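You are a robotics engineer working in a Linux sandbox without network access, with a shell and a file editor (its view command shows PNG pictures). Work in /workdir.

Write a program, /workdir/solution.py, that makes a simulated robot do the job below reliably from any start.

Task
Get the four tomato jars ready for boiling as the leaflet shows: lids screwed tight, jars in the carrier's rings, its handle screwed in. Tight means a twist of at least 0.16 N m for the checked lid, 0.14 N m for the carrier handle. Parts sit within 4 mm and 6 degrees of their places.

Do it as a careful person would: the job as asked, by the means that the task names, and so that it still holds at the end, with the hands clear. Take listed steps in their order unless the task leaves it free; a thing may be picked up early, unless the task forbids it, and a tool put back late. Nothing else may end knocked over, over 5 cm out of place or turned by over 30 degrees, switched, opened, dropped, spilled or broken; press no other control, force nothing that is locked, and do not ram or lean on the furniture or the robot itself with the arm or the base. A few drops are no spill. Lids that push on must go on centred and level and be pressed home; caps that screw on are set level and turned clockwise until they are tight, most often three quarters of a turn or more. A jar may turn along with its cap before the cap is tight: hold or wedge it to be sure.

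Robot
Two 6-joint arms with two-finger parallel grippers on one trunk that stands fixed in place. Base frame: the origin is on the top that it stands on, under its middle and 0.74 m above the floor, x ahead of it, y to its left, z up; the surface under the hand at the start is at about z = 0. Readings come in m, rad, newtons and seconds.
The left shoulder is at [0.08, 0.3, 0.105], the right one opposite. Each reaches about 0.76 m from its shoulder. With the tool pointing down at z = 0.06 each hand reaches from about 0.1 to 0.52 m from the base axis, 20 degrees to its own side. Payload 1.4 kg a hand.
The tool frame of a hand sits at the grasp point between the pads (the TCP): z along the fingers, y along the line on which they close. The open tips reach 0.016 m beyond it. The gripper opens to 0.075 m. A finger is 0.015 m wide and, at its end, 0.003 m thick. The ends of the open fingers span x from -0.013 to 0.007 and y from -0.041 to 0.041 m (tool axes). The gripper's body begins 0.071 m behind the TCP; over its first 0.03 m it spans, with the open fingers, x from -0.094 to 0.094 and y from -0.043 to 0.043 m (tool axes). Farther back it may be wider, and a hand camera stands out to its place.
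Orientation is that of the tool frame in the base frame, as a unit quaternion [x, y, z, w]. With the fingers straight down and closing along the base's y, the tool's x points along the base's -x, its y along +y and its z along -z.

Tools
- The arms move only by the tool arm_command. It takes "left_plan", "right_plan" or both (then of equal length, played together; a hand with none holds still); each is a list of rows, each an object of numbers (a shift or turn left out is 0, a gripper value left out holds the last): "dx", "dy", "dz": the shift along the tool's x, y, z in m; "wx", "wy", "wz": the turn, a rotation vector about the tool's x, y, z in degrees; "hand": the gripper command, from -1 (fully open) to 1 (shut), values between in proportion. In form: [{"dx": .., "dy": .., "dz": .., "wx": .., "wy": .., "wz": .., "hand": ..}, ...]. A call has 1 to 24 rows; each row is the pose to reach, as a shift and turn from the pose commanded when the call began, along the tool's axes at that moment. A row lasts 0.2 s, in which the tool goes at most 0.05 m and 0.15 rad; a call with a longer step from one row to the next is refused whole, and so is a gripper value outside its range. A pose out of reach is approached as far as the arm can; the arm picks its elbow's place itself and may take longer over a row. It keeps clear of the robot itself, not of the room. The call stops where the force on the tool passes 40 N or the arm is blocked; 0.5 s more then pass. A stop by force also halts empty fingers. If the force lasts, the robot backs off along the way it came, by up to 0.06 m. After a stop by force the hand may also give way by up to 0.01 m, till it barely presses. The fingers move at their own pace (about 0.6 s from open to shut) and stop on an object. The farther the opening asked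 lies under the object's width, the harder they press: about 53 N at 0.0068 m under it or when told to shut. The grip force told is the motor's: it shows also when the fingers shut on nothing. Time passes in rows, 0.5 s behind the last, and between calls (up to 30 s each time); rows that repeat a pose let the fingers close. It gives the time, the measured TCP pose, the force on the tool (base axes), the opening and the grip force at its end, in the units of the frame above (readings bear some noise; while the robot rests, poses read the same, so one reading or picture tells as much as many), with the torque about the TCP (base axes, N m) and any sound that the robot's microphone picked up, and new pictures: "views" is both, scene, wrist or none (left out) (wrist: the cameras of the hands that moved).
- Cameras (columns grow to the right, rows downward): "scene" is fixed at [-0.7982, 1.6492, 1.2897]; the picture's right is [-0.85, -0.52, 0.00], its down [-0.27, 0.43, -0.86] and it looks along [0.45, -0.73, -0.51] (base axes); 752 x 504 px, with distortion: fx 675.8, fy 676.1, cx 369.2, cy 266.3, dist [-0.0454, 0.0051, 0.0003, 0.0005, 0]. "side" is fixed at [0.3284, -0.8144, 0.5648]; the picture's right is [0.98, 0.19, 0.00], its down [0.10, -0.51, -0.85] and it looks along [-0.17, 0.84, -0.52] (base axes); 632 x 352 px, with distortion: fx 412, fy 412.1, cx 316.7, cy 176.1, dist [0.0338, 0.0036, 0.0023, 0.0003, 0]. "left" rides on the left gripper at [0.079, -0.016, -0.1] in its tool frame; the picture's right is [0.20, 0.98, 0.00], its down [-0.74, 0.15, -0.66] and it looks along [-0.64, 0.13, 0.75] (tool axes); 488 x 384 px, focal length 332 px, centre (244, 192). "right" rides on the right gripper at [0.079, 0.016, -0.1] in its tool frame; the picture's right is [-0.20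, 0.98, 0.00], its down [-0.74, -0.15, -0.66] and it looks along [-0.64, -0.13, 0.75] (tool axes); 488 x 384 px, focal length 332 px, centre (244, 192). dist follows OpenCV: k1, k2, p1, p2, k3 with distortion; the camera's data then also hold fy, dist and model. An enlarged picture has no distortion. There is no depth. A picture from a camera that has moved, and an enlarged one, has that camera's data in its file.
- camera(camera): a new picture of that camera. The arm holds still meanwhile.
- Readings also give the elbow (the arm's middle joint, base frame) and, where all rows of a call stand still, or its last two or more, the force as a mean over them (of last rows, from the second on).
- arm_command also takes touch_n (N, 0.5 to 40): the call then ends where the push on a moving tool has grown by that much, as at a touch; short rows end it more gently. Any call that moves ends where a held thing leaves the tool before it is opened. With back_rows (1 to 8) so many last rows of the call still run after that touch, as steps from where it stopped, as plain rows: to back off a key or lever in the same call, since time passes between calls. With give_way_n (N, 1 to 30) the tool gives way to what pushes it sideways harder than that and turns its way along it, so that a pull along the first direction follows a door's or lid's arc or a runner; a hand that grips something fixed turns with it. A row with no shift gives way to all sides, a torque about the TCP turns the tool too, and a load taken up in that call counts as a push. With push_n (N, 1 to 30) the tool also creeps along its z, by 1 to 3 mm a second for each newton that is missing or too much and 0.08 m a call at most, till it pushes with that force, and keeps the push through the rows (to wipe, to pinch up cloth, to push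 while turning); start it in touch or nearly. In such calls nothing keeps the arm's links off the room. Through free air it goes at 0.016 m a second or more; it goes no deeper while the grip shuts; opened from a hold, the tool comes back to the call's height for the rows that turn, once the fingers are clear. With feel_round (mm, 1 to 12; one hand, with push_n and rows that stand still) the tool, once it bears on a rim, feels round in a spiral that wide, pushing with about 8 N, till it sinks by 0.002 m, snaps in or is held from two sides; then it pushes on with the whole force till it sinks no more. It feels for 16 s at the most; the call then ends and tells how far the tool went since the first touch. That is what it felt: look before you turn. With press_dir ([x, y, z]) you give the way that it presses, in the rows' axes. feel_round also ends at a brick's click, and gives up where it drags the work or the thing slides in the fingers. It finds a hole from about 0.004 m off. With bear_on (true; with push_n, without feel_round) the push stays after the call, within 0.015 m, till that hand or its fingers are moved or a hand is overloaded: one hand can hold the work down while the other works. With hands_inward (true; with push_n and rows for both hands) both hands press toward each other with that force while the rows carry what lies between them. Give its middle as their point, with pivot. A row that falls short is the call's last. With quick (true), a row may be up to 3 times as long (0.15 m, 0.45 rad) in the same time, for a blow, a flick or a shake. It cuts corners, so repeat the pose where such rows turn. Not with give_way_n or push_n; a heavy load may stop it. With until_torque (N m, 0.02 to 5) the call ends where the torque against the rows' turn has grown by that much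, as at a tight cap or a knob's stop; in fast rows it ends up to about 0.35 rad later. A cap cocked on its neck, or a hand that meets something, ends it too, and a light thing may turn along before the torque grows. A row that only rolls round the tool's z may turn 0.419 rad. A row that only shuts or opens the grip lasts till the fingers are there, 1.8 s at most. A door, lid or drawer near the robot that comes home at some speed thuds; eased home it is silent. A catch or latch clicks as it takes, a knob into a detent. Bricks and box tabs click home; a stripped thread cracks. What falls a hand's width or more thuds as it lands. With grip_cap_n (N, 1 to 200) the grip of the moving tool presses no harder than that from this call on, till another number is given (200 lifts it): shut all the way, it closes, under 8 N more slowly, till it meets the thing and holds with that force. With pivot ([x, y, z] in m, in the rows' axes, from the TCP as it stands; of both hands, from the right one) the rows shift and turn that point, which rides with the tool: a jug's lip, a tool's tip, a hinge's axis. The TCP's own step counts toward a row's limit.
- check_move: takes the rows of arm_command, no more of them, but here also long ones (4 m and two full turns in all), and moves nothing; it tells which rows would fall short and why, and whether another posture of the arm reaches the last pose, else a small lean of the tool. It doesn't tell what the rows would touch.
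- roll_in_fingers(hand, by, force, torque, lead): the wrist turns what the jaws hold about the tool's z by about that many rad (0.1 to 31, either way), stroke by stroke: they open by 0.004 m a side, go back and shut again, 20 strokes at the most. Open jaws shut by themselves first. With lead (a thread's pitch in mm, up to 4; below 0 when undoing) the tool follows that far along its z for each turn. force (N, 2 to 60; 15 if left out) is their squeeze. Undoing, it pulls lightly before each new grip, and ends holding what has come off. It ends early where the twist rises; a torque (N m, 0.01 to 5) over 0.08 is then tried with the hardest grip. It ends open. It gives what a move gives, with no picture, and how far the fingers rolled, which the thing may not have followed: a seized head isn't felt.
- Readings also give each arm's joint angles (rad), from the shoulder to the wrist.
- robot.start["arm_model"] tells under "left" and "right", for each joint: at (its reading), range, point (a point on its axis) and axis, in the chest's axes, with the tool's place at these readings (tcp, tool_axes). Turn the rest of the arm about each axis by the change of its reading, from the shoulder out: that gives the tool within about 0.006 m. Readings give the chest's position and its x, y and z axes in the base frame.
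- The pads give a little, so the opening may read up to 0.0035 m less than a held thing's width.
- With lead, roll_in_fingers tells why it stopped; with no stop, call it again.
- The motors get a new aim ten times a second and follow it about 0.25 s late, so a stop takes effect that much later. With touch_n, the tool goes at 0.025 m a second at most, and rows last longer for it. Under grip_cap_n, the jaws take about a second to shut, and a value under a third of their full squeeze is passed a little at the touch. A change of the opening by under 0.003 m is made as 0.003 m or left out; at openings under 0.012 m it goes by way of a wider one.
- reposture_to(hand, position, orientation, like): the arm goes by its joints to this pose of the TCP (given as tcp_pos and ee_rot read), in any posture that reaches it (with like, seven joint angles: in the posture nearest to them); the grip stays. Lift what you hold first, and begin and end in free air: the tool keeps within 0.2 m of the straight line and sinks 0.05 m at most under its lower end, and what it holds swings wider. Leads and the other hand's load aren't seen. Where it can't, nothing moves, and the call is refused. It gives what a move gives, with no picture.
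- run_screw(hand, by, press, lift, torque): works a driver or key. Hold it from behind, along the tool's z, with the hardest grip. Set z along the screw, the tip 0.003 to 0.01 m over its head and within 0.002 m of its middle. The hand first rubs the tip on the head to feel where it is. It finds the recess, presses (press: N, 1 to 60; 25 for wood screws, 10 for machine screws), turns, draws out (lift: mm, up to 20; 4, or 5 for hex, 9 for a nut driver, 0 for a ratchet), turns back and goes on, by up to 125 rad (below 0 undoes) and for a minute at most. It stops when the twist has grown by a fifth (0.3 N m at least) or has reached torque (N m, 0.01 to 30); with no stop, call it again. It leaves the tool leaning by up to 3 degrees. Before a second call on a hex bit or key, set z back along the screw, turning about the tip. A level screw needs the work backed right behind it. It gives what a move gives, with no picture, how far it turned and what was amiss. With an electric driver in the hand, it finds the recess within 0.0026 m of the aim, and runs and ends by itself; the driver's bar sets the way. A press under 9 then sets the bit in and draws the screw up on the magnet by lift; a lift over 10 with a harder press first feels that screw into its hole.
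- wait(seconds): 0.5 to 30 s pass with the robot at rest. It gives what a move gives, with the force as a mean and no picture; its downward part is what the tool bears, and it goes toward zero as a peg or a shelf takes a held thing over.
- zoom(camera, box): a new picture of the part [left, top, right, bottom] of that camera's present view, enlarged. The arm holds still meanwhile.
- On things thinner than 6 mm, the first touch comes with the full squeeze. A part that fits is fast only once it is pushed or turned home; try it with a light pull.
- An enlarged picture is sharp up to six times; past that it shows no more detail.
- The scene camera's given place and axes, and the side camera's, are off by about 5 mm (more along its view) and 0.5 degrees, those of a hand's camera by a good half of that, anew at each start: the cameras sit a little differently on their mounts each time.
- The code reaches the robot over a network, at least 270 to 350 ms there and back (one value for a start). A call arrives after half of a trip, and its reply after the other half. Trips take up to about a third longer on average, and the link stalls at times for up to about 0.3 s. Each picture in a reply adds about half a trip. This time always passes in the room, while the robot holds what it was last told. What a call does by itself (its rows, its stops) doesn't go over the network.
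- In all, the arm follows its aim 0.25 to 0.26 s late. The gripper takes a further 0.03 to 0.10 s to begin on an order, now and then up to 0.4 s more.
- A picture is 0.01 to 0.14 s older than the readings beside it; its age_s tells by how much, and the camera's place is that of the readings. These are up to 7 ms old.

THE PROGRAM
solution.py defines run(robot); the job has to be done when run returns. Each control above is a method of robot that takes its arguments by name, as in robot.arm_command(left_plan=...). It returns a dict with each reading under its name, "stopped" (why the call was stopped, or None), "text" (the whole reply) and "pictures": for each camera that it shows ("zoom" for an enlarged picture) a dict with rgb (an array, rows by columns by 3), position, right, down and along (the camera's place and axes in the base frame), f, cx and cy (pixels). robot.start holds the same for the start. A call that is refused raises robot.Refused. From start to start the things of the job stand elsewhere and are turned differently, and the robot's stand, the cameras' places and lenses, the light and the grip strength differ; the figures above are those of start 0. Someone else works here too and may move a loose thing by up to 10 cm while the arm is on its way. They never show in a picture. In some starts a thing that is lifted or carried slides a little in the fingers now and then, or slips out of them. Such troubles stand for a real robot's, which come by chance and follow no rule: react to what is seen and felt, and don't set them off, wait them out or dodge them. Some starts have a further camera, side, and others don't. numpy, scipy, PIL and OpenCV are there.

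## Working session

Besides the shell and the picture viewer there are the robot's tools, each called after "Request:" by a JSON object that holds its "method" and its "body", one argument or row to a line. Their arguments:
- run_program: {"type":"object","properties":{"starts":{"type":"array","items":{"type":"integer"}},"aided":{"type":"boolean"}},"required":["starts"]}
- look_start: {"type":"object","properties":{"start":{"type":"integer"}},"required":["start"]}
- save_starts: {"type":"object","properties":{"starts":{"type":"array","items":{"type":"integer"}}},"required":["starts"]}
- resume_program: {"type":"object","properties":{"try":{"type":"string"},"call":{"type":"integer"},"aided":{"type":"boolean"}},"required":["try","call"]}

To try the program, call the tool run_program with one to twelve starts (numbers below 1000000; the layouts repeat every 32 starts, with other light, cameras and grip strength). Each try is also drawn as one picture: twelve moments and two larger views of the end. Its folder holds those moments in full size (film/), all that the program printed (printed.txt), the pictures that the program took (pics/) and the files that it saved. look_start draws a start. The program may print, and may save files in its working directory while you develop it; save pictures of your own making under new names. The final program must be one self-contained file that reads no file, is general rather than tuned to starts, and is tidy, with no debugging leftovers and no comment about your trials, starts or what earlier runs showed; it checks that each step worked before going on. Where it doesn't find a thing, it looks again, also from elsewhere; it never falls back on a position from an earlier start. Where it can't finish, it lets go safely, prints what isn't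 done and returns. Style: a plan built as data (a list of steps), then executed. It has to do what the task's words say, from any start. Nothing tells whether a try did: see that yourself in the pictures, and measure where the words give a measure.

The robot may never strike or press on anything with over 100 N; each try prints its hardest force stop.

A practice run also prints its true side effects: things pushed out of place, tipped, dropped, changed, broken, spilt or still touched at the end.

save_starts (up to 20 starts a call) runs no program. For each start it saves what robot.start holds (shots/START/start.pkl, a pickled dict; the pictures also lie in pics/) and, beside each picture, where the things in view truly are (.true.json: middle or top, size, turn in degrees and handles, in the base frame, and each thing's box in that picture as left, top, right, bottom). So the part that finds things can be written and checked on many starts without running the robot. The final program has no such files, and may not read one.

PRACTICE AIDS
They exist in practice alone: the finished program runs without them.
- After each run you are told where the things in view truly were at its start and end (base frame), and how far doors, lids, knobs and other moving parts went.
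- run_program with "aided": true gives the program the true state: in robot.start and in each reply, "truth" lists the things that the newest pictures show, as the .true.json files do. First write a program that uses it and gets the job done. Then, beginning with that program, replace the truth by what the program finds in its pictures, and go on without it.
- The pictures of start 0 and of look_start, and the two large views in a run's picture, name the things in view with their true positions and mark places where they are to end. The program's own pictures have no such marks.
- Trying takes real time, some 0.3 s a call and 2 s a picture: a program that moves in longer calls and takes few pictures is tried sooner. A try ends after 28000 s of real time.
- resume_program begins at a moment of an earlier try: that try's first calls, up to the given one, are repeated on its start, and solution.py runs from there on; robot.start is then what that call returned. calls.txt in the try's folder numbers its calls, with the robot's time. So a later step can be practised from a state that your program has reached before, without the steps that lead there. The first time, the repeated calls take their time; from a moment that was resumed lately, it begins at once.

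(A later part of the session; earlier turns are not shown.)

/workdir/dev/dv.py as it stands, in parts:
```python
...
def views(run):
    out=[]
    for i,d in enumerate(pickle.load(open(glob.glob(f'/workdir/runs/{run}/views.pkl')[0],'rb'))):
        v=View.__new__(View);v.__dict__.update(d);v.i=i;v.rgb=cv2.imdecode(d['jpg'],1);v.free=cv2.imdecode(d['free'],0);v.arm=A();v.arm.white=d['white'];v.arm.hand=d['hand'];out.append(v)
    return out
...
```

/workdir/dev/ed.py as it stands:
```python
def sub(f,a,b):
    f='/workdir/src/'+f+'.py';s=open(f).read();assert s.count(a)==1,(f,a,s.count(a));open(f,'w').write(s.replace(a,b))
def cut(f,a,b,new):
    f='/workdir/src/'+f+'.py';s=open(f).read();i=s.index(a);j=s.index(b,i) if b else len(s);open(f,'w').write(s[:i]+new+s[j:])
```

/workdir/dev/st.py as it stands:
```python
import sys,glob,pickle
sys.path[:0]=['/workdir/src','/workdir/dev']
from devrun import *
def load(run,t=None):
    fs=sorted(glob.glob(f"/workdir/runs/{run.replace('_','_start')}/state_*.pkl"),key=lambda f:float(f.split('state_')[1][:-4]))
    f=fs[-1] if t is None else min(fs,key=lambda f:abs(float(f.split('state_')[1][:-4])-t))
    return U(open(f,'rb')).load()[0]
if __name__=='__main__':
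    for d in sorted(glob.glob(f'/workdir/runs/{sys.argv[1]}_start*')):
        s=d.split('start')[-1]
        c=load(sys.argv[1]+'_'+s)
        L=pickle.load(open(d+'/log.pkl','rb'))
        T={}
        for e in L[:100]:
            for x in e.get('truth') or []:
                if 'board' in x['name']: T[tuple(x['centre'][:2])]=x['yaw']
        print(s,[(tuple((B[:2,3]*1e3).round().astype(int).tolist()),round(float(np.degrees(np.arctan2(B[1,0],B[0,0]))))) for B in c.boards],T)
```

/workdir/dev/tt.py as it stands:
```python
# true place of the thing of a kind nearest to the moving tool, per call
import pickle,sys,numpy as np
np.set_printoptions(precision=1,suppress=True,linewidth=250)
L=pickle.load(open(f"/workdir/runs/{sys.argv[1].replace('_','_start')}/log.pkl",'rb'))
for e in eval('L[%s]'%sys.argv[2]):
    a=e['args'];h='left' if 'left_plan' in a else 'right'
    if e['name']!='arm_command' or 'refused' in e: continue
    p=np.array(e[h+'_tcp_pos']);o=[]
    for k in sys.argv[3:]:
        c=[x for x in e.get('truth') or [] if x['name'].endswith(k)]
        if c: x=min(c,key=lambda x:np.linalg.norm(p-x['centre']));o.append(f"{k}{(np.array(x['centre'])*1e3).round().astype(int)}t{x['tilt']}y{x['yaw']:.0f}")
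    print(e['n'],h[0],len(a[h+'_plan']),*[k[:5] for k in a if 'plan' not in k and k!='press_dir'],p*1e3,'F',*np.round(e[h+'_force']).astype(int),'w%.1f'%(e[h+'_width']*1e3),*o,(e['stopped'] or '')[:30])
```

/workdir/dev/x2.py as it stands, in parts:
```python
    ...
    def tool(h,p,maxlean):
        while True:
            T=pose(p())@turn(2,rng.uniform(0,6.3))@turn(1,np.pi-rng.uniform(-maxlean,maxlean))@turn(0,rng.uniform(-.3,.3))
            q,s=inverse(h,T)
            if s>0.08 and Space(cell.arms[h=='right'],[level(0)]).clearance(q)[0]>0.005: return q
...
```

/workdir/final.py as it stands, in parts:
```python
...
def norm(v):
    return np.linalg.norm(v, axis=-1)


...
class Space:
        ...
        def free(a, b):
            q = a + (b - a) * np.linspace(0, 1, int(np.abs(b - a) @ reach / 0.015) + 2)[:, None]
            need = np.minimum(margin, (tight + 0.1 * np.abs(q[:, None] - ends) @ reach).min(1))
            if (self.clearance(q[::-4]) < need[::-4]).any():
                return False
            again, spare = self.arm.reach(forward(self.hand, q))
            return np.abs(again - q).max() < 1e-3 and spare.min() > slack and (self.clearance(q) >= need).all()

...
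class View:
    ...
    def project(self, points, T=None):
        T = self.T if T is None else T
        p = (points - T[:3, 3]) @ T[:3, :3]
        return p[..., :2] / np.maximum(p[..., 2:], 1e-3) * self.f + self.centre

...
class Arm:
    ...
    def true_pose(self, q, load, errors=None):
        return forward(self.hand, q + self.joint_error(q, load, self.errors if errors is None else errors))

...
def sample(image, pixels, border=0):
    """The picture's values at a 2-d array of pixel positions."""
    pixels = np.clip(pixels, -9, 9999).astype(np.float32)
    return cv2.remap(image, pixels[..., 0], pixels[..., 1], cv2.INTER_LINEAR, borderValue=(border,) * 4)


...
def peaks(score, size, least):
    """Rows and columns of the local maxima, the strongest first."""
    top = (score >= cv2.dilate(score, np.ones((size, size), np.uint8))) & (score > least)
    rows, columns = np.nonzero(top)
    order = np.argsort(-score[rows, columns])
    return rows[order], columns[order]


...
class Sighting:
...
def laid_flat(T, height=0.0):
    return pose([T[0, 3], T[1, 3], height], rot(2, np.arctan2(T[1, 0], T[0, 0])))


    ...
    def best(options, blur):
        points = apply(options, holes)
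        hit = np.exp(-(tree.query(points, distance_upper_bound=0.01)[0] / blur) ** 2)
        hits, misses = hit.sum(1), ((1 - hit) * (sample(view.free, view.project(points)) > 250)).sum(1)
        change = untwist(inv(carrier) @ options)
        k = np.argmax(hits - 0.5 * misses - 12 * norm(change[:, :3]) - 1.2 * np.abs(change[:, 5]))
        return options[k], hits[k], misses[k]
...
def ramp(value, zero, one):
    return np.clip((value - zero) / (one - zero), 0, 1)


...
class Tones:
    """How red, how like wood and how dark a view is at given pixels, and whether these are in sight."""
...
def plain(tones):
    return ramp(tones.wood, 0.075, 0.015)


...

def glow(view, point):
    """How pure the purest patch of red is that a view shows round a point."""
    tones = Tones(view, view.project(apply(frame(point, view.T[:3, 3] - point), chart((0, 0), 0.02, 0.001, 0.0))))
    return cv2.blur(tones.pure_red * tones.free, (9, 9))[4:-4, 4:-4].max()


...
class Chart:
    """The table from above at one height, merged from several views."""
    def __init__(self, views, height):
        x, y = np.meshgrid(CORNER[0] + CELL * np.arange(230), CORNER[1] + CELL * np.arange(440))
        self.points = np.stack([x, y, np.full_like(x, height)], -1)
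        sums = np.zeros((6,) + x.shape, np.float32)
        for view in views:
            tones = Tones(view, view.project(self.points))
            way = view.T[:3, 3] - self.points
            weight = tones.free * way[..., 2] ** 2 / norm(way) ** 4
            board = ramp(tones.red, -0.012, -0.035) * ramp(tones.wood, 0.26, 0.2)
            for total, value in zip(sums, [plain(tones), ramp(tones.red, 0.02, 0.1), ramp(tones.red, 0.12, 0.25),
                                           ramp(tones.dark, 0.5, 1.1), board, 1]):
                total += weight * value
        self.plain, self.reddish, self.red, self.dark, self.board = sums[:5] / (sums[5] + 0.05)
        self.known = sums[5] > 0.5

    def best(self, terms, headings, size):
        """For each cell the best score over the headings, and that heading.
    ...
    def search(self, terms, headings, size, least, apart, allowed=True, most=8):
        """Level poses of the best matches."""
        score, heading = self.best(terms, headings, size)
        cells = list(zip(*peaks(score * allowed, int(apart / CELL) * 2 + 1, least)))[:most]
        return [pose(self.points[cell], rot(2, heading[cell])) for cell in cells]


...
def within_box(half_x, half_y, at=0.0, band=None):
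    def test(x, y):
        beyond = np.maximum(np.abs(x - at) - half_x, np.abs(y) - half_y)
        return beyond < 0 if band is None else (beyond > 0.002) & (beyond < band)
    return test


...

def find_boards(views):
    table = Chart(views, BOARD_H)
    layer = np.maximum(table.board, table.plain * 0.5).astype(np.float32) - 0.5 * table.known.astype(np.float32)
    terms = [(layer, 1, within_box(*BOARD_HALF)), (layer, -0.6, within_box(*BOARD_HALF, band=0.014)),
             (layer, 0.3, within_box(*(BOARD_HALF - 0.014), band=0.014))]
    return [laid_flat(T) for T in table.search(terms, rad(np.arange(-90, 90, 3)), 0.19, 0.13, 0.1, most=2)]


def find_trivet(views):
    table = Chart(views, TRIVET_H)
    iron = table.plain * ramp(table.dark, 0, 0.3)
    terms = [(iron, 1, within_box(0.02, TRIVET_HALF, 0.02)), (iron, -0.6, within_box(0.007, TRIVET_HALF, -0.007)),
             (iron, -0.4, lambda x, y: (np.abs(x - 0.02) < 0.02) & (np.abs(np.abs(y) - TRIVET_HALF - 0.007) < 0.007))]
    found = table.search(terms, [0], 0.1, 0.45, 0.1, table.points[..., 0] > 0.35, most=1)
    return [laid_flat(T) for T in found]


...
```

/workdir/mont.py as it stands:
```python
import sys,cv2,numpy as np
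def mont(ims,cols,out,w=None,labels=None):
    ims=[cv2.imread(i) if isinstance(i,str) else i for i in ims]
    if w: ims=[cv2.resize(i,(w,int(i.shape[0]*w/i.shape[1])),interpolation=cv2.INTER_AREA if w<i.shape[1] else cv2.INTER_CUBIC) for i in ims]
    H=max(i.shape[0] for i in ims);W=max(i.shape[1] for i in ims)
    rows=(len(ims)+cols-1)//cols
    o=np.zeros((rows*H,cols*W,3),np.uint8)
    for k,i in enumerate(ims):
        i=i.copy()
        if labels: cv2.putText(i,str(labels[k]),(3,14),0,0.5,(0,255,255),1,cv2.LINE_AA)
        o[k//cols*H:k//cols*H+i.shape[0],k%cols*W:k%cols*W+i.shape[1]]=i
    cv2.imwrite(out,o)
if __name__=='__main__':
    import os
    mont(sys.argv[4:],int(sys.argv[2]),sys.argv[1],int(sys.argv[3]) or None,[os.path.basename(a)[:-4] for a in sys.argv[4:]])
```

View /workdir/runs/037_start34/film.png

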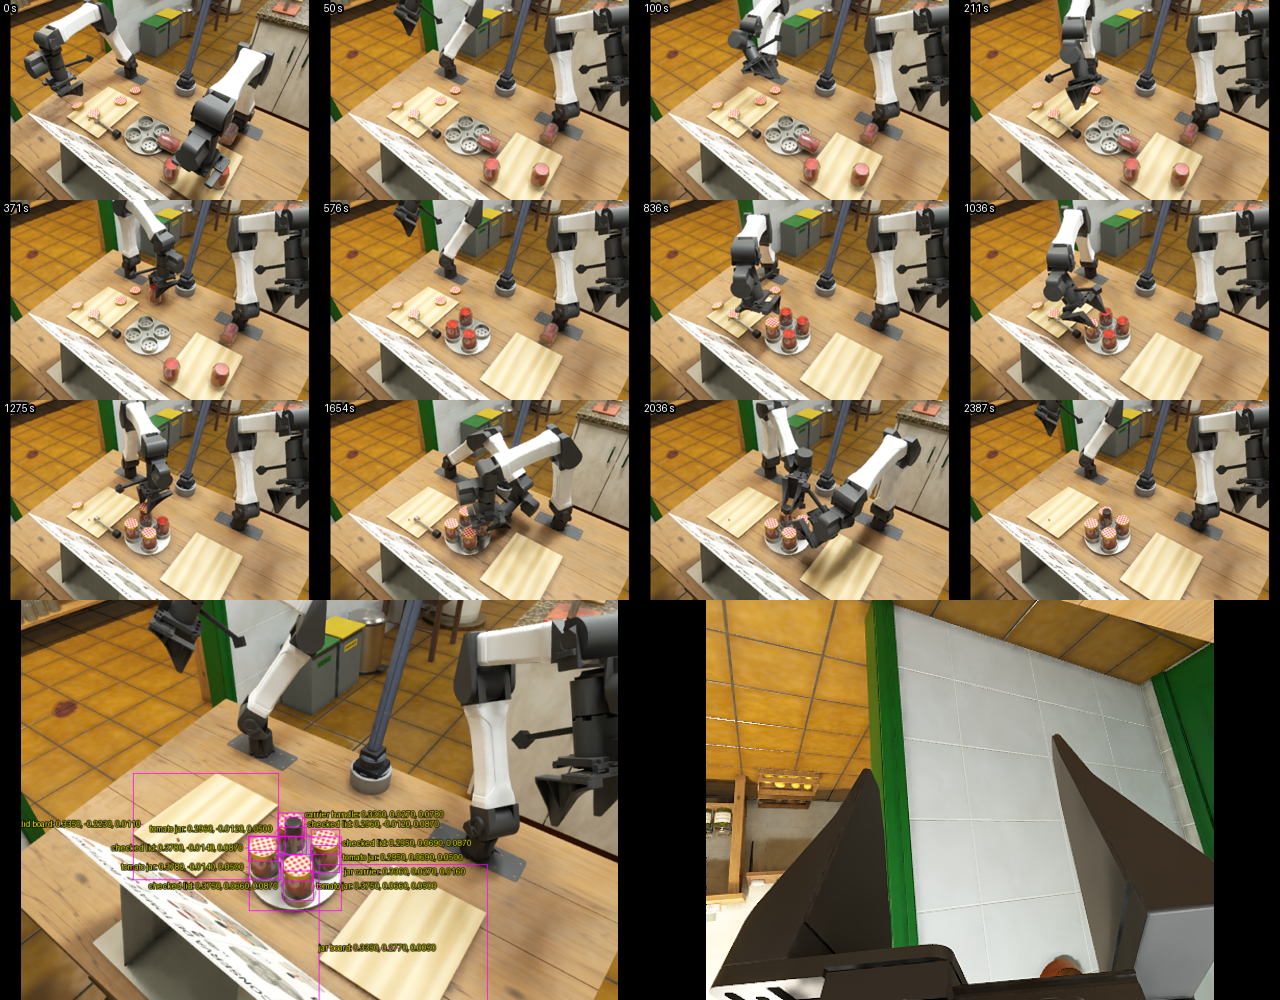

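```bash
cd /workdir/dev && cat dv.py; ls; cat fs.py | head -40
```

```text
"""views of a dev run"""
import sys,pickle,glob,time;sys.path[:0]=['/workdir','/workdir/src','/workdir/dev']
from j_main import *
from mont import mont
np.set_printoptions(precision=2,suppress=True,linewidth=190)
class A: pass
def views(run):
    out=[]
    for i,d in enumerate(pickle.load(open(glob.glob(f'/workdir/runs/{run}/views.pkl')[0],'rb'))):
        v=View.__new__(View);v.__dict__.update(d);v.i=i;v.rgb=cv2.imdecode(d['jpg'],1);v.free=cv2.imdecode(d['free'],0);v.arm=A();v.arm.white=d['white'];v.arm.hand=d['hand'];out.append(v)
    return out
def over(v,things=(),mask=True):
    im=np.ascontiguousarray(v.rgb[...,::-1]).copy()
    if mask: cv2.drawContours(im,cv2.findContours(v.free,cv2.RETR_LIST,cv2.CHAIN_APPROX_NONE)[0],-1,(255,200,0),1)
    for t in things:
        for p,_ in outline(t.model,apply(inv(t.T),v.T[:3,3])):
            for u in v.project(apply(t.T,p)): cv2.circle(im,(int(round(u[0])),int(round(u[1]))),1,(0,255,0),-1)
    return im
if __name__=='__main__':
    ims=[];lab=[]
    for a in sys.argv[2:]:
        r,ns=a.split(':');V=views(r.replace('_','_start'))
        for n in eval('np.r_[%s]'%ns.replace('-',':')): ims.append(over(V[n]));lab.append(f'{r} {n}')
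    c=int(sys.argv[1]);mont(ims,c,'/workdir/v/a.png',min(488,1500//c),lab)
004_start22.pkl
004_start24.pkl
007_start2.sight
007_start29.sight
007_start3.sight
007_start7.sight
__pycache__
arm0.py
build.py
cam0.py
collect.py
collect2.py
data.py
devrun.py
dv.py
e1.py
e2.py
e3.py
e4.py
ed.py
ev.py
ev2.py
exp.py
final_036.txt
fs.py
hh.py
ht.py
ht2.py
jt.py
kin.py
kin0.py
l2.py
lg.py
ll.py
lt.py
mv.py
p1.py
p2.py
p3.py
p4.py
p5.py
p6.py
p7.py
p8.py
p9.py
r1.py
r2.py
r3.py
r4.py
r5.pkl
r5.py
r6.py
r7.py
r8.py
rec.py
rubplot.py
st.py
state_0.pkl
state_15.pkl
state_16.pkl
state_20.pkl
state_22.pkl
state_24.pkl
state_27.pkl
state_29.pkl
state_6.pkl
state_8.pkl
sv.py
sv2.py
t1.py
t10.py
t11.py
t12.py
t13.py
t14.py
t15.py
t16.py
t17.py
t18.py
t19.py
t2.py
t20.py
t21.py
t22.py
t23.py
t24.py
t25.py
t26.py
t27.py
t28.py
t29.py
t3.py
t30.py
t31.py
t32.py
t33.py
t34.py
t35.py
t36.py
t37.py
t38.py
t39.py
t39n.py
t4.py
t40.py
t41.py
t42.py
t43.py
t44.py
t45.py
t46.py
t47.py
t48.py
t49.py
t5.py
t50.py
t51.py
t52.py
t53.py
t54.py
t55.py
t6.py
t7.py
t8.py
t9.py
tt.py
vv.py
x1.py
x10.py
x11.py
x2.py
x3.py
x4.py
x5.py
x6.py
x7.py
x8.py
x9.py
# all fall-shorts and force stops
import pickle,sys,glob,re,collections,numpy as np
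np.set_printoptions(precision=0,suppress=True,linewidth=250)
for d in sorted(glob.glob(f'/workdir/runs/{sys.argv[1]}_start*')):
    L=pickle.load(open(d+'/log.pkl','rb'));C=collections.defaultdict(list)
    for e in L:
        t=e.get('text','')
        if 'out of reach' in t: C[re.findall(r'\(row \d+: ([^;)]*)',t)[0][-40:] if '(row' in t else t[:50]].append(e['n'])
        s=e.get('stopped')
        if s and not any(k in e['args'] for k in('touch_n','until_torque')): C[re.sub(r'[-\d.]+','',s)[28:80]].append(e['n'])
    print(d.split('start')[-1],{k:(len(v),v[:4]) for k,v in C.items()})
```

```bash
cd /workdir/dev && cat > b1.py <<'E'
from dv import *
from st import load
import os
def survey(run):
    """first survey's views with the final calibration"""
    f=f'/tmp/sv_{run}.pkl'
    if os.path.exists(f): return pickle.load(open(f,'rb'))
    c=load(run);V=views(run.replace('_','_start'));out=[]
    for v in V[:22]:
        if v.f>420: break
        a=[a for a in c.arms if a.hand==v.arm.hand][0]
        v.tool=a.true_pose(v.q,0.0);v.T=v.tool@a.mount;v.arm.white=a.white;out.append(v)
    L=pickle.load(open(f"/workdir/runs/{run.replace('_','_start')}/log.pkl",'rb'));T={}
    for e in L[:100]:
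        for x in e.get('truth') or []:
            if 'board' in x['name'] and x['centre'][0]>0.25: T[x['name']]=x
    c0=load(run,100)
    r=(out,T,c0.carrier if c0.carrier is not None else c.carrier,c.leaflet);pickle.dump(r,open(f,'wb'));return r
RUNS=[d.split('/')[-1].replace('start','') for n in('034','035','037') for d in sorted(glob.glob(f'/workdir/runs/{n}_start*'))]
if __name__=='__main__':
    ims=[];lab=[]
    for run in sys.argv[1:]:
        V,T,C,Lf=survey(run);ch=Chart(V,BOARD_H)
        S=np.zeros(ch.points.shape);W=0;R=0;Wd=0;D=0
        for v in V:
            px=v.project(ch.points);t=Tones(v,px);way=v.T[:3,3]-ch.points;w=t.free*way[...,2]**2/norm(way)**4
            S+=sample(v.rgb,px)/v.arm.white*w[...,None];W=W+w;R=R+w*t.red;Wd=Wd+w*t.wood;D=D+w*t.dark
        W=W+0.05
        g=lambda a,l,h:cv2.applyColorMap((ramp(a,l,h)*255).astype(np.uint8),cv2.COLORMAP_VIRIDIS)
        ims+=[np.clip(S/W[...,None],0,255).astype(np.uint8)[...,::-1].copy(),g(R/W,-0.08,0.04),g(Wd/W,0,0.4),g(D/W,-0.4,0.4),g(ch.board,0,1)];lab+=[run,'red','wood','dark','board']
    mont(ims,10,'/workdir/v/a.png',150,lab)
E
python3 b1.py 037_34 035_1 035_23 034_7 037_33 037_63
```

```text
(no output)
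```

View /workdir/v/a.png

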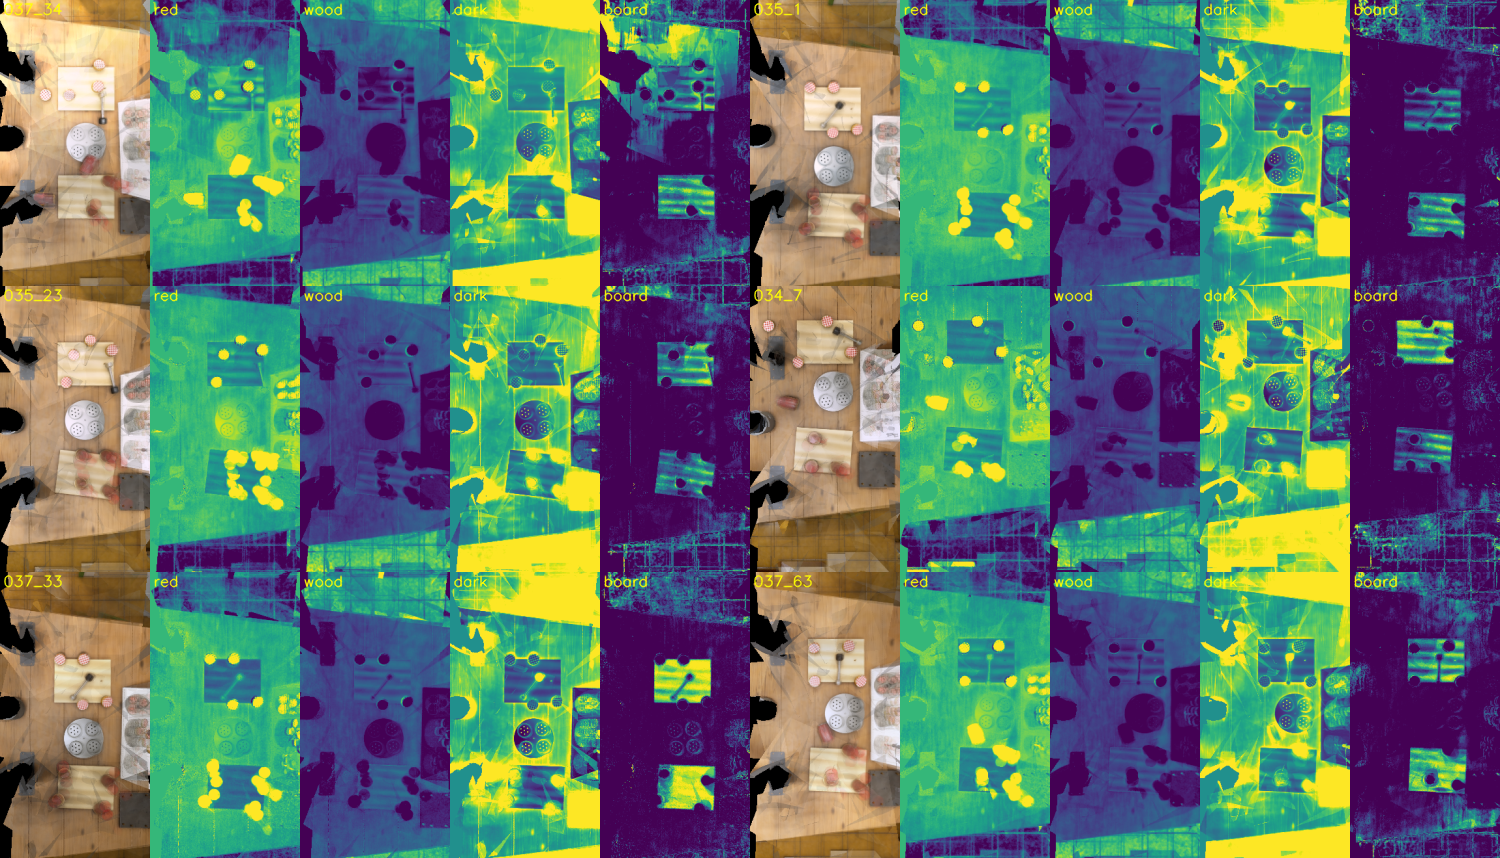

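```bash
cd /workdir/dev && cat > b2.py <<'E'
from b1 import *
def boards(V,C):
    ch=Chart(V,BOARD_H);G=0;W=0
    for v in V:
        px=v.project(ch.points);t=Tones(v,px);way=v.T[:3,3]-ch.points;w=t.free*way[...,2]**2/norm(way)**4
        d=t.dark+4*np.clip(t.red,-0.06,0.0)
        f=t.free.astype(np.float32)
        G=G+w*np.clip((cv2.blur(d*f,(7,7))/(cv2.blur(f,(7,7))+1e-3)-d)/0.08,-1,1);W=W+w
    G=(G/(W+0.05)).astype(np.float32)
    terms=[(G,0.5,within_box(*(BOARD_HALF-0.008),band=0.007)),(G,-0.5,within_box(*(BOARD_HALF-0.001),band=0.007))]
    score,heading=ch.best(terms,rad(np.arange(-90,90,1.5)),0.19)
    cells=list(zip(*peaks(score,int(0.1/CELL)*2+1,0.05)))[:4]
    return [(ch.points[c][:2],heading[c],score[c]) for c in cells],G
if __name__=='__main__':
  for run in RUNS:
    V,T,C,Lf=survey(run);B,G=boards(V,C);o=[]
    for p,h,s in B:
        x=min(T.values(),key=lambda x:norm(p-x['centre'][:2]));e=norm(p-x['centre'][:2])
        o.append(f"{s:.2f}:"+(f"{e*1e3:.0f}mm,{(np.degrees(h)-x['yaw'])%180-90:.0f}d" if e<0.03 else f"X{(p*1e3).round()}"))
    print(run,*o)
E
python3 b2.py
```

```text
034_13 0.75:1mm,0d 0.59:1mm,0d 0.32:X[597. -21.] 0.29:X[339.  48.]
034_16 0.72:1mm,0d 0.69:3mm,0d 0.35:X[597.  48.] 0.30:X[ 339. -360.]
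034_19 0.72:1mm,0d 0.65:1mm,0d 0.31:X[378. -84.] 0.28:X[ 588. -153.]
034_2 0.73:1mm,0d 0.66:3mm,0d 0.29:X[585. -39.] 0.27:X[351.  69.]
034_20 0.80:1mm,0d 0.66:1mm,0d 0.33:X[594. -12.] 0.25:X[354. -30.]
034_24 0.74:2mm,-0d 0.56:2mm,2d 0.33:X[597.  36.] 0.28:X[339. 567.]
034_29 0.77:1mm,0d 0.69:1mm,0d 0.32:X[594.  18.] 0.29:X[351.  87.]
034_3 0.76:1mm,0d 0.70:1mm,0d 0.32:X[585.  21.] 0.28:X[588. 156.]
034_31 0.68:1mm,0d 0.62:1mm,1d 0.29:X[597. 147.] 0.28:X[597. -42.]
034_4 0.71:2mm,0d 0.60:3mm,0d 0.32:X[354.  69.] 0.31:X[597.  48.]
034_7 0.76:1mm,0d 0.63:1mm,0d 0.39:X[ 546. -210.] 0.33:X[546. -45.]
034_8 0.71:2mm,0d 0.68:0mm,1d 0.34:X[594.  48.] 0.30:X[327. 570.]
035_1 0.60:3mm,0d 0.60:1mm,1d 0.33:X[600.  33.] 0.27:X[597. 201.]
035_11 0.70:1mm,0d 0.66:1mm,1d 0.27:X[600. -48.] 0.26:X[390.  57.]
035_15 0.83:1mm,0d 0.60:0mm,0d 0.32:X[597.  -6.] 0.25:X[273. 525.]
035_17 0.75:2mm,-1d 0.59:1mm,0d 0.27:X[600.  12.] 0.25:X[ 507. -495.]
035_18 0.79:1mm,0d 0.59:2mm,0d 0.37:X[594.  48.] 0.31:X[354.  48.]
035_22 0.69:2mm,0d 0.69:3mm,0d 0.31:X[354.  69.] 0.28:X[591. -60.]
035_23 0.64:4mm,0d 0.57:1mm,-1d 0.29:X[387. -51.] 0.25:X[594.  -9.]
035_24 0.73:2mm,-0d 0.58:3mm,0d 0.33:X[597.  36.] 0.30:X[336. 567.]
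035_26 0.69:3mm,0d 0.64:0mm,0d 0.33:X[306. 120.] 0.31:X[546.  -6.]
035_3 0.74:1mm,0d 0.69:1mm,0d 0.33:X[585.  21.] 0.28:X[588. 156.]
035_5 0.72:3mm,0d 0.70:3mm,0d 0.36:X[597.  48.] 0.33:X[597. 183.]
035_8 0.71:0mm,1d 0.70:2mm,0d 0.35:X[594.  48.] 0.30:X[288. 573.]
037_33 0.60:3mm,0d 0.58:3mm,1d 0.34:X[600.  33.] 0.26:X[390. 126.]
037_34 0.66:2mm,0d 0.53:1mm,0d 0.27:X[585. -39.] 0.27:X[351.  69.]
037_35 0.78:1mm,0d 0.76:3mm,0d 0.37:X[588.  21.] 0.30:X[588. 159.]
037_39 0.78:1mm,0d 0.62:1mm,0d 0.36:X[ 546. -210.] 0.31:X[546. -45.]
037_40 0.69:0mm,1d 0.66:2mm,0d 0.34:X[597.  48.] 0.29:X[288. 573.]
037_45 0.81:1mm,0d 0.60:3mm,0d 0.29:X[597. -21.] 0.28:X[444. 504.]
037_48 0.72:1mm,0d 0.70:1mm,0d 0.31:X[597.  48.] 0.29:X[ 339. -363.]
037_51 0.75:1mm,0d 0.68:2mm,0d 0.29:X[ 348. -114.] 0.27:X[585. -78.]
037_52 0.81:1mm,0d 0.68:1mm,0d 0.32:X[594. -12.] 0.26:X[354. -30.]
037_56 0.72:2mm,-0d 0.59:3mm,0d 0.29:X[597.  36.] 0.27:X[336. 567.]
037_61 0.73:1mm,0d 0.70:1mm,0d 0.34:X[594.  18.] 0.29:X[381. 117.]
037_63 0.70:1mm,0d 0.64:1mm,1d 0.29:X[597.  36.] 0.24:X[387.  45.]
```

```bash
cd /workdir/dev && cat ed.py && python3 - <<'E'
from ed import *
sub('f_find','''            board = ramp(tones.red, -0.012, -0.035) * ramp(tones.wood, 0.26, 0.2)
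            for total, value in zip(sums, [plain(tones), ramp(tones.red, 0.02, 0.1), ramp(tones.red, 0.12, 0.25),
                                           ramp(tones.dark, 0.5, 1.1), board, 1]):
                total += weight * value
        self.plain, self.reddish, self.red, self.dark, self.board = sums[:5] / (sums[5] + 0.05)
        self.known = sums[5] > 0.5
''','''            for total, value in zip(sums, [plain(tones), ramp(tones.red, 0.02, 0.1), ramp(tones.red, 0.12, 0.25),
                                           ramp(tones.dark, 0.5, 1.1), paler(tones), 1]):
                total += weight * value
        self.plain, self.reddish, self.red, self.dark, self.paler = sums[:5] / (sums[5] + 0.05)
''')
cut('f_find','def find_boards(views):','def find_trivet','''def find_boards(views):
    """The boards' edges are paler inside than outside."""
    table = Chart(views, BOARD_H)
    terms = [(table.paler, factor, within_box(*(BOARD_HALF - inward), band=0.007)) for factor, inward in ((0.5, 0.008), (-0.5, 0.001))]
    return [laid_flat(T) for T in table.search(terms, rad(np.arange(-90, 90, 1.5)), 0.19, 0.42, 0.1, most=2)]


''')
sub('e_see','''def glow(view, point):''','''def paler(tones):
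    """How much lighter and yellower each cell of a chart is than those round it, from -1 to 1."""
    dull, free = tones.dark + 4 * np.clip(tones.red, -0.06, 0), tones.free.astype(np.float32)
    return np.clip((cv2.blur(dull * free, (7, 7)) / (cv2.blur(free, (7, 7)) + 1e-3) - dull) / 0.08, -1, 1)


def glow(view, point):''')
E
grep -n "known\b\|\.board\b" ../src/*.py; cat > b3.py <<'E'
from b1 import *
for run in RUNS[::3]+['037_34','034_7']:
    V,T,C,Lf=survey(run);t=time.time();B=find_boards(V)
    print(run,[round(min(norm(b[:2,3]-x['centre'][:2]) for x in T.values())*1e3) for b in B],round(time.time()-t,1))
E
python3 b3.py
```

```text
def sub(f,a,b):
    f='/workdir/src/'+f+'.py';s=open(f).read();assert s.count(a)==1,(f,a,s.count(a));open(f,'w').write(s.replace(a,b))
def cut(f,a,b,new):
    f='/workdir/src/'+f+'.py';s=open(f).read();i=s.index(a);j=s.index(b,i) if b else len(s);open(f,'w').write(s[:i]+new+s[j:])
../src/g_cell.py:4:# What is known of the table, and moving and looking about over it
../src/g_cell.py:238:        """Find the loose parts anew, also at likely places; doubtful ones get a close look. Tells whether all are known."""
../src/i_skill.py:267:        known = thing.kind is not JAR or thing.upright or thing.mouth_seen
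../src/i_skill.py:268:        aims = goals if known else free_places(cell, thing, False, 40)
../src/i_skill.py:269:        cost, arm, grip, place = first_move(cell, thing, aims, rise, known)
../src/i_skill.py:274:            if place is None and known:
034_13 [1, 1] 1.3
034_2 [1, 3] 1.4
034_29 [1, 1] 1.4
034_4 [2, 3] 1.4
035_1 [3, 1] 1.4
035_17 [2, 1] 1.4
035_23 [4, 1] 1.4
035_3 [1, 1] 1.5
037_33 [3, 3] 1.4
037_39 [1, 1] 1.4
037_48 [1, 1] 1.5
037_56 [2, 3] 1.4
037_34 [2, 1] 1.3
034_7 [1, 1] 1.3
```

```bash
cd /workdir && grep -n "STEP set the handle" runs/037_start40/notes.txt; awk '/STEP set the handle/{f++} f==1' runs/037_start40/notes.txt | grep -v "inspect\|again" | cut -c1-200 | awk 'NR<75'
```

```text
258:1400.3 c668 v141 STEP set the handle on its stud
367:1827.9 c919 v200 STEP set the handle on its stud
1400.3 c668 v141 STEP set the handle on its stud
1444.5 c690 v151 plan handle[329  -7  24] t90 h-102 err[0.5 1.6 0.3] tt87 ty161 0.91 right 7 None
1454.9 c693 v152 last look handle[329  -7  24] t89 h-102 err[0.2 1.7 0.3] tt87 ty161 True
1462.4 c698 v152 at grip r[317.1 -68.8  28.1] F[-2.5 -1.   0.1] M-0.03 w46.9 g0 off[ 1.  -0.7  0.3] 0.4deg
1463.8 c699 v152 closed r[316.6 -68.3  28.1] F[-0.7  0.   1.1] M0.02 w30.7 g55
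1473.4 c703 v153 in hand handle[328 134 176] t1 h101 err[ 0.7 -1.4 -3.2] tt1 ty-38 False [-0.  0.  0.  0.  0.  0.]
1477.8 c705 v154 stud [329 134  22] [0 0 0] [-20  71 257] 0.77
1488.8 c712 v154 hover r[330.5 131.1 162.2] F[ 3.2  2.2 -0.2] M-0.01 w30.7 g53 off[-0.1 -0.3 -0.3] 0.1deg
1488.8 c713 v155 socket [-1.7  3.3  8. ] 0.4
1492.5 c715 v155 rub 0 [0. 0.] [0. 0.] [-0.7 -0.3  5.7] handle[328 134 176] t1 h101 err[-0.3 -1.4 82.8] tt1 ty-38
1493.7 c716 v155 rub 0 [0. 0.] [0. 0.] [-0.8 -0.1  3.3] handle[328 134 176] t1 h101 err[-0.3 -1.4 84.8] tt1 ty-38
1495.0 c717 v155 rub 0 [0. 0.] [0. 0.] [-1.7  0.9  3.1] handle[328 134 176] t1 h101 err[-0.3 -1.4 84.8] tt1 ty-37
1495.0 c718 v156 socket [-0.2  2.2  0. ] 0.42 [ 0.3  0.1 -7. ] 0.36
1500.9 c720 v156 rub 0 [0. 0.] [0. 0.] [-1.4  1.2  3.2] handle[328 134 176] t1 h101 err[-1.3 -1.4 84.8] tt1 ty-37
1505.0 c723 v156 rub 0 [0. 0.] [0. 0.] [-0.4 -0.6  6.4] handle[328 134 176] t1 h101 err[-2.3  2.6 81.8] tt3 ty-37
1506.3 c724 v156 rub 0 [0. 0.] [0. 0.] [-0.7  0.   3.6] handle[328 134 176] t1 h101 err[-2.3  1.6 84.8] tt3 ty-37
1507.5 c725 v156 rub 0 [0. 0.] [0. 0.] [-1.2  0.3  3.6] handle[328 134 176] t1 h101 err[-2.3  1.6 84.8] tt3 ty-37
1507.5 c726 v157 socket [ 3.2 -3.9  0. ] 0.32 [ 3.5 -6.2 -7. ] 0.29
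1512.8 c729 v157 rub 0 [0. 0.] [0. 0.] [-0.2  0.3  4.1] handle[328 134 176] t1 h101 err[-1.3  1.6 84.8] tt2 ty-37
1514.1 c730 v157 rub 0 [0. 0.] [0. 0.] [-1.5  0.7  3.5] handle[328 134 176] t1 h101 err[-1.3  0.6 84.8] tt2 ty-36
1514.1 c731 v158 socket [ 1.6 -3.1  0. ] 0.36 [ 2.1 -5.1 -7. ] 0.3
1519.3 c734 v158 rub 0 [0. 0.] [0. 0.] [ 0.  -0.5  3.9] handle[328 134 176] t1 h101 err[-1.3  1.6 84.8] tt3 ty-36
1520.6 c735 v158 rub 0 [0. 0.] [0. 0.] [-0.9  0.9  3.1] handle[328 134 176] t1 h101 err[-1.3  0.6 84.8] tt2 ty-36
1521.9 c736 v158 rub 0 [0. 0.] [0. 0.] [-1.4  0.8  3.3] handle[328 134 176] t1 h101 err[-1.3  0.6 84.8] tt2 ty-36
1521.9 c737 v159 socket [ 1.4 -3.   0. ] 0.37 [ 2.1 -5.1 -7. ] 0.31
1527.2 c740 v159 rub 0 [0. 0.] [0. 0.] [ 0.7 -0.2  3.8] handle[328 134 176] t1 h101 err[-1.3  0.6 84.8] tt2 ty-36
1528.5 c741 v159 rub 0 [0. 0.] [0. 0.] [-1.3 -0.   3.1] handle[328 134 176] t1 h101 err[-1.3  0.6 84.8] tt1 ty-36
1528.5 c742 v160 socket [ 0.9 -2.3  0. ] 0.4 [ 1.5 -4.3 -7. ] 0.34
1534.2 c744 v160 rub 0 [0. 0.] [0. 0.] [-1.3  0.8  3.3] handle[328 134 176] t1 h101 err[-1.3  0.6 84.8] tt3 ty-35
1538.5 c747 v160 rub 0 [0. 0.] [0. 0.] [ 0.8 -0.4  3.9] handle[328 134 176] t1 h101 err[-1.3  0.6 84.8] tt3 ty-35
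1539.7 c748 v160 rub 0 [0. 0.] [0. 0.] [-0.6  0.3  3.1] handle[328 134 176] t1 h101 err[-1.3  0.6 84.8] tt2 ty-35
1539.7 c749 v161 socket [ 1.2 -2.1  0. ] 0.4 [ 1.9 -4.2 -7. ] 0.34
1545.5 c751 v161 rub 0 [0. 0.] [0. 0.] [-1.1  0.7  3. ] handle[328 134 176] t1 h101 err[-1.3  0.6 84.8] tt3 ty-35
1549.7 c754 v161 rub 0 [0. 0.] [0. 0.] [-0.4 -0.8  3.8] handle[328 134 176] t1 h101 err[-0.3  0.6 84.8] tt2 ty-35
1551.0 c755 v161 rub 0 [0. 0.] [0. 0.] [-0.4 -0.2  2.2] handle[328 134 176] t1 h101 err[-0.3 -1.4 84.8] tt1 ty-35
1552.3 c756 v161 rub 0 [0. 0.] [0. 0.] [-0.8 -0.1  2.4] handle[328 134 176] t1 h101 err[-1.3 -1.4 84.8] tt0 ty-35
1552.3 c757 v162 socket [0.7 0.9 0. ] 0.45 [ 1.3 -1.  -7. ] 0.36
1558.0 c759 v162 rub 0 [0. 0.] [0. 0.] [-1.1  0.1  2.9] handle[328 134 176] t1 h101 err[-1.3 -1.4 84.8] tt1 ty-35
1562.3 c762 v162 rub 0 [0. 0.] [0. 0.] [0.5 0.1 3.5] handle[328 134 176] t1 h101 err[-0.3 -0.4 84.8] tt1 ty-35
1563.6 c763 v162 rub 0 [0. 0.] [0. 0.] [ 0.2 -0.4  3.9] handle[328 134 176] t1 h101 err[-0.3 -0.4 82.8] tt2 ty-35
1563.6 c764 v163 socket [-1.5  0.9  0. ] 0.42 [-0.9 -1.1 -7. ] 0.32
1569.3 c766 v163 rub 0 [0. 0.] [0. 0.] [ 0.3 -0.3  3.2] handle[328 134 176] t1 h101 err[-1.3 -1.4 83.8] tt1 ty-35
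1573.7 c769 v163 rub 0 [0. 0.] [0. 0.] [ 0.3 -0.4  6.3] handle[328 134 176] t1 h101 err[-0.3 -2.4 81.8] tt2 ty-35
1575.0 c770 v163 rub 0 [0. 0.] [0. 0.] [ 0.1 -0.8  6.4] handle[328 134 176] t1 h101 err[-0.3 -2.4 80.8] tt3 ty-35
1575.0 c771 v164 socket [-1.   2.7  0. ] 0.4 [-0.6  0.9 -7. ] 0.28
1580.7 c773 v164 rub 0 [0. 0.] [0. 0.] [ 0.2 -0.7  6.1] handle[328 134 176] t1 h101 err[-1.3 -2.4 80.8] tt3 ty-35
1584.8 c776 v164 rub 0 [0. 0.] [0. 0.] [ 0.1 -0.1  7.2] handle[328 134 176] t1 h101 err[-0.3 -2.4 80.8] tt3 ty-35
1586.1 c777 v164 rub 0 [0. 0.] [0. 0.] [ 0.1 -0.8  7.5] handle[328 134 176] t1 h101 err[-0.3 -2.4 79.8] tt3 ty-35
1586.1 c778 v165 socket [-1.2  3.8  0. ] 0.38 [-0.8  1.6 -7. ] 0.26
1591.2 c781 v165 rub 0 [0. 0.] [0. 0.] [ 0.1 -0.4  7.5] handle[328 134 176] t1 h101 err[ 0.7 -1.4 79.8] tt3 ty-35
1592.6 c782 v165 rub 0 [0. 0.] [0. 0.] [-0.1 -0.8  7.8] handle[328 134 176] t1 h101 err[ 0.7 -1.4 79.8] tt4 ty-35
1592.6 c783 v166 socket [-3.7  1.8  0. ] 0.35 [-2.9  0.1 -7. ] 0.21
1597.8 c786 v166 rub 0 [0. 0.] [0. 0.] [-0.5 -0.2  6.7] handle[328 134 176] t1 h101 err[ 0.7 -1.4 80.8] tt2 ty-35
1599.0 c787 v166 rub 0 [0. 0.] [0. 0.] [-0.2 -1.   6.4] handle[328 134 176] t1 h101 err[ 0.7 -1.4 80.8] tt3 ty-35
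1599.0 c788 v167 socket [-2.6  2.   0. ] 0.4 [-2.1 -0.  -7. ] 0.25
1604.4 c791 v167 rub 0 [0. 0.] [0. 0.] [-0.8 -0.3  5.4] handle[328 134 176] t1 h101 err[ 0.7 -1.4 82.8] tt2 ty-35
1605.8 c792 v167 rub 0 [0. 0.] [0. 0.] [-1.  -0.9  5.4] handle[328 134 176] t1 h101 err[ 0.7 -1.4 81.8] tt2 ty-35
1605.8 c793 v168 socket [-1.6  2.2  0. ] 0.4 [-1.3  0.4 -7. ] 0.29
1611.5 c795 v168 rub 0 [0. 0.] [0. 0.] [ 0.3 -0.6  3.8] handle[328 134 176] t1 h101 err[-2.3 -2.4 83.8] tt2 ty-35
1612.8 c796 v168 rub 0 [0. 0.] [0. 0.] [ 0.3 -0.8  3.9] handle[328 134 176] t1 h101 err[-2.3 -1.4 83.8] tt2 ty-35
1617.1 c799 v168 rub 0 [0. 0.] [0. 0.] [-0.1  0.2  5.3] handle[328 134 176] t1 h101 err[-1.3 -1.4 82.8] tt0 ty-35
1618.3 c800 v168 rub 0 [0. 0.] [0. 0.] [-0.3 -0.2  1.7] handle[328 134 176] t1 h101 err[-1.3 -0.4 86.8] tt0 ty-35
1619.6 c801 v168 rub 0 [0. 0.] [0. 0.] [-0.2 -0.7  1.6] handle[328 134 176] t1 h101 err[-1.3 -0.4 85.8] tt1 ty-35
1619.6 c802 v169 socket [0.3 0.8 0. ] 0.45 [ 0.9 -1.1 -7. ] 0.41
1625.3 c804 v169 rub 0 [0. 0.] [0. 0.] [ 0.1 -0.8  2. ] handle[328 134 176] t1 h101 err[-1.3 -0.4 85.8] tt1 ty-35
1629.5 c807 v169 rub 0 [0. 0.] [0. 0.] [0.3 0.4 4.8] handle[328 134 176] t1 h101 err[-1.3 -0.4 83.8] tt1 ty-35
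1630.8 c808 v169 rub 0 [0. 0.] [0. 0.] [-0.2  0.1  1.5] handle[328 134 176] t1 h101 err[-1.3 -0.4 86.8] tt1 ty-35
1632.2 c809 v169 rub 0 [0. 0.] [0. 0.] [-0.1 -0.4  1.5] handle[328 134 176] t1 h101 err[-1.3 -0.4 85.8] tt0 ty-35
1632.2 c810 v170 socket [0.4 0.6 0. ] 0.44 [ 1.1 -1.3 -7. ] 0.41
1637.9 c812 v170 rub 0 [0. 0.] [0. 0.] [-0.7 -0.2  1.1] handle[328 134 176] t1 h101 err[-1.3 -0.4 86.8] tt0 ty-35
1642.1 c815 v170 rub 0 [0. 0.] [0. 0.] [-0.8  0.8  5.1] handle[328 134 176] t1 h101 err[-0.3 -0.4 82.8] tt1 ty-35
1643.4 c816 v170 rub 0 [0. 0.] [0. 0.] [-0.6  0.8  1.6] handle[328 134 176] t1 h101 err[-1.3 -1.4 86.8] tt1 ty-35
1644.6 c817 v170 rub 0 [0. 0.] [0. 0.] [-0.6  0.4  1.9] handle[328 134 176] t1 h101 err[-1.3 -0.4 85.8] tt0 ty-35
1644.6 c818 v171 socket [0.3 0.7 0. ] 0.45 [ 0.8 -1.1 -7. ] 0.4
```

```bash
cd /workdir && sed -n '343,400p' runs/037_start40/notes.txt | grep -v "inspect\|again" | sed 's/rub 0 \[0. 0.\] \[0. 0.\]/rub/; s/handle\[[0-9 -]*\] t[0-9]* h[-0-9]* //' | cut -c1-150; cd dev; python3 tt.py 037_40 803:818 handle carrier
```

```text
1655.8 c824 v171 rub [-0.3 -0.1  4.2] err[-1.3  0.6 84.8] tt2 ty-35
1657.0 c825 v171 rub [-0.6  0.1  3.1] err[-1.3  0.6 84.8] tt2 ty-35
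1658.4 c826 v171 rub [-1.3  0.4  3.1] err[-1.3  0.6 84.8] tt2 ty-35
1658.4 c827 v172 socket [ 1.  -1.9  0. ] 0.42 [ 1.6 -3.9 -7. ] 0.34
1664.1 c829 v172 rub [-1.   0.4  3.2] err[-1.3  0.6 84.8] tt2 ty-34
1668.3 c832 v172 rub [-0.5 -0.1  5.1] err[-1.3  1.6 82.8] tt3 ty-35
1669.7 c833 v172 rub [-1.1  0.8  3.2] err[-1.3  0.6 84.8] tt3 ty-34
1671.0 c834 v172 rub [-0.6  0.5  3. ] err[-2.3  0.6 84.8] tt3 ty-34
1671.0 c835 v173 socket [ 2.8 -3.2  0. ] 0.35 [ 3.2 -5.  -7. ] 0.29
1676.1 c838 v173 rub [0.4 0.4 3.8] err[-1.3  0.6 83.8] tt3 ty-35
1677.4 c839 v173 rub [-0.6 -0.1  4.7] err[-2.3  0.6 82.8] tt1 ty-35
1677.4 c840 v174 socket [ 2.  -2.7  0. ] 0.41 [ 2.2 -4.6 -7. ] 0.29
1682.6 c843 v174 rub [-0.2 -0.5  9. ] err[-1.3 -0.4 78.8] tt1 ty-35
1683.9 c844 v174 rub [-0.4 -1.   9.1] err[-0.3 -0.4 78.8] tt1 ty-35
1683.9 c845 v175 socket [-0.  -1.7  0. ] 0.36 [ 0.2 -3.4 -7. ] 0.21
1689.6 c847 v175 rub [ 0.1 -0.9  8.2] err[-1.3 -0.4 79.8] tt0 ty-35
1690.9 c848 v175 rub [-0.1 -1.1  8.6] err[-1.3 -0.4 78.8] tt1 ty-35
1692.1 c849 v175 TROUBLE set the handle on its stud the handle did not find its stud
1703.9 c855 v176 in hand err[ -0.4   0.9 -11.3] tt100 ty-130 False [-0.  0.  0.  0.  0.  0.]
1713.0 c861 v176 hover r[ 176.1 -123.1   32.6] F[-1.3  0.2  0.3] M-0.06 w30.6 g53 off[-0.  -0.1  0.1] 0.2deg
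1720.4 c863 v176 down r[ 174.6 -121.3   17.3] F[ 0.  -0.3  4.8] M-0.02 w30.6 g53 off[-1.5  1.6 -1.1] 0.8deg True err[  2.6  -2.1 143.7] tt92 ty-145
1817.2 c915 v198 carrier [ 3.7 -7.   0. ]
1827.9 c919 v200 found err[-2.7  0.9 -0.2] tt88 ty-156 0.38
1827.9 c919 v200 STEP set the handle on its stud
1862.0 c939 v210 plan err[-1.5  0.2  1.3] tt88 ty-156 0.41 right 4 None
1871.4 c943 v211 at grip r[ 169.7 -112.7   22.4] F[-1.2  0.   2.6] M0.07 w46.6 g0 off[-0.1 -0.5  0.1] 0.5deg
1872.7 c944 v211 closed r[ 169.8 -112.6   22.2] F[1.5 2.3 0.1] M0.05 w30.6 g55
1881.0 c947 v212 in hand err[-1.4 -1.4 -3.7] tt1 ty-132 False [0. 0. 0. 0. 0. 0.]
1886.4 c950 v213 stud [329 134  22] [ 0 -1  0] [-21  71 258] 0.78
1896.5 c956 v213 hover r[323.8 132.5 156.1] F[ 0.4 -0.1  1.1] M-0.04 w30.6 g55 off[ 0.  -0.5  0.8] 0.4deg
1896.5 c957 v214 socket [2.9 0.7 8. ] 0.39
1900.3 c959 v214 rub [ 0.7 -1.4  3.9] err[-0.4 -3.4 85.3] tt1 ty-131
1901.5 c960 v214 rub [ 0.2 -2.4 -2.8] err[-0.4 -2.4 92.3] tt0 ty-132
1902.8 c961 v214 rub [ 0.5 -2.3 -3.7] err[-0.4 -2.4 92.3] tt0 ty-133
1904.0 c962 v214 rub [ 1.  -2.4 -3.8] err[-0.4 -2.4 92.3] tt0 ty-132
1904.0 c963 v215 socket [0.2 2.3 0. ] 0.34 [ 0.7  0.2 -7. ] 0.44
1924.1 c971 v217 confirm err[ 2.4  1.1 -2.8] tt0 ty-133 True True [ 2.7  0.  -2.8]
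1924.1 c971 v217 STEP screw the handle tight
1943.3 c979 v220 strokes left 10 124
1951.4 c984 v220 at grip l[326.  129.9 141.6] F[-0.4  0.3 -1.4] M0.02 w46.8 g0 off[ 0.4  0.2 -0.8] 0.1deg
1952.6 c985 v220 closed l[326.6 130.5 142. ] F[-2.9  1.5 -0.3] M0.00 w30.7 g56
1959.4 c987 v220 stroke l[327.4 138.5 140.3] F[-3.1  4.8  5.8] M0.07 w30.7 g55 123 None
1967.5 c991 v220 closed l[325.8 129.9 142.6] F[-1.2 -0.2  0.4] M0.01 w30.7 g55
1974.7 c993 v220 stroke l[326.9 139.4 141.4] F[-0.1  2.   9.4] M0.05 w30.7 g55 123 None
803 r 13 [329.5 133.2 150.9] F -6 -6 2 w30.7 handle[329 134  90]t1y-35 carrier[328 134  16]t0y-86 
804 r 2 [329.3 133.  150.9] F 6 -2 6 w30.7 handle[329 134  90]t1y-35 carrier[328 134  16]t0y-86 
805 r 2 [329.1 134.3 164.8] F -2 0 -3 w30.7 handle[328 135 102]t1y-35 carrier[328 134  16]t0y-86 
806 r 4 [328.7 133.7 160.8] F -2 -1 0 w30.7 handle[328 134  99]t1y-35 carrier[328 134  16]t0y-86 
807 r 2 [329.5 134.2 153.7] F 0 0 1 w30.7 handle[329 134  92]t1y-35 carrier[328 134  16]t0y-86 
808 r 2 [329.  133.9 150.4] F 2 0 3 w30.7 handle[329 134  89]t1y-35 carrier[328 134  16]t0y-86 
809 r 2 [329.1 133.4 150.4] F 0 -1 2 w30.7 handle[329 134  90]t0y-35 carrier[328 134  16]t0y-86 
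811 r 13 [328.6 133.4 150.3] F -3 -4 3 w30.7 handle[329 134  90]t0y-35 carrier[328 134  16]t0y-86 
812 r 2 [328.5 133.6 150. ] F 0 -2 4 w30.7 handle[329 134  89]t0y-35 carrier[328 134  16]t0y-86 
813 r 2 [328.6 134.  163.9] F 0 0 -3 w30.7 handle[328 134 102]t1y-35 carrier[328 134  16]t0y-86 
814 r 4 [328.6 133.6 162.3] F 1 -1 0 w30.7 handle[328 133 101]t1y-35 carrier[328 134  16]t0y-86 
815 r 2 [328.4 134.6 154.1] F 0 0 1 w30.7 handle[328 134  93]t1y-35 carrier[328 134  16]t0y-86 
816 r 2 [328.6 134.7 150.6] F 4 0 4 w30.6 handle[329 135  89]t1y-35 carrier[328 134  16]t0y-86 
817 r 2 [328.6 134.3 150.8] F 2 -1 4 w30.6 handle[329 134  90]t0y-35 carrier[328 134  16]t0y-86 
```

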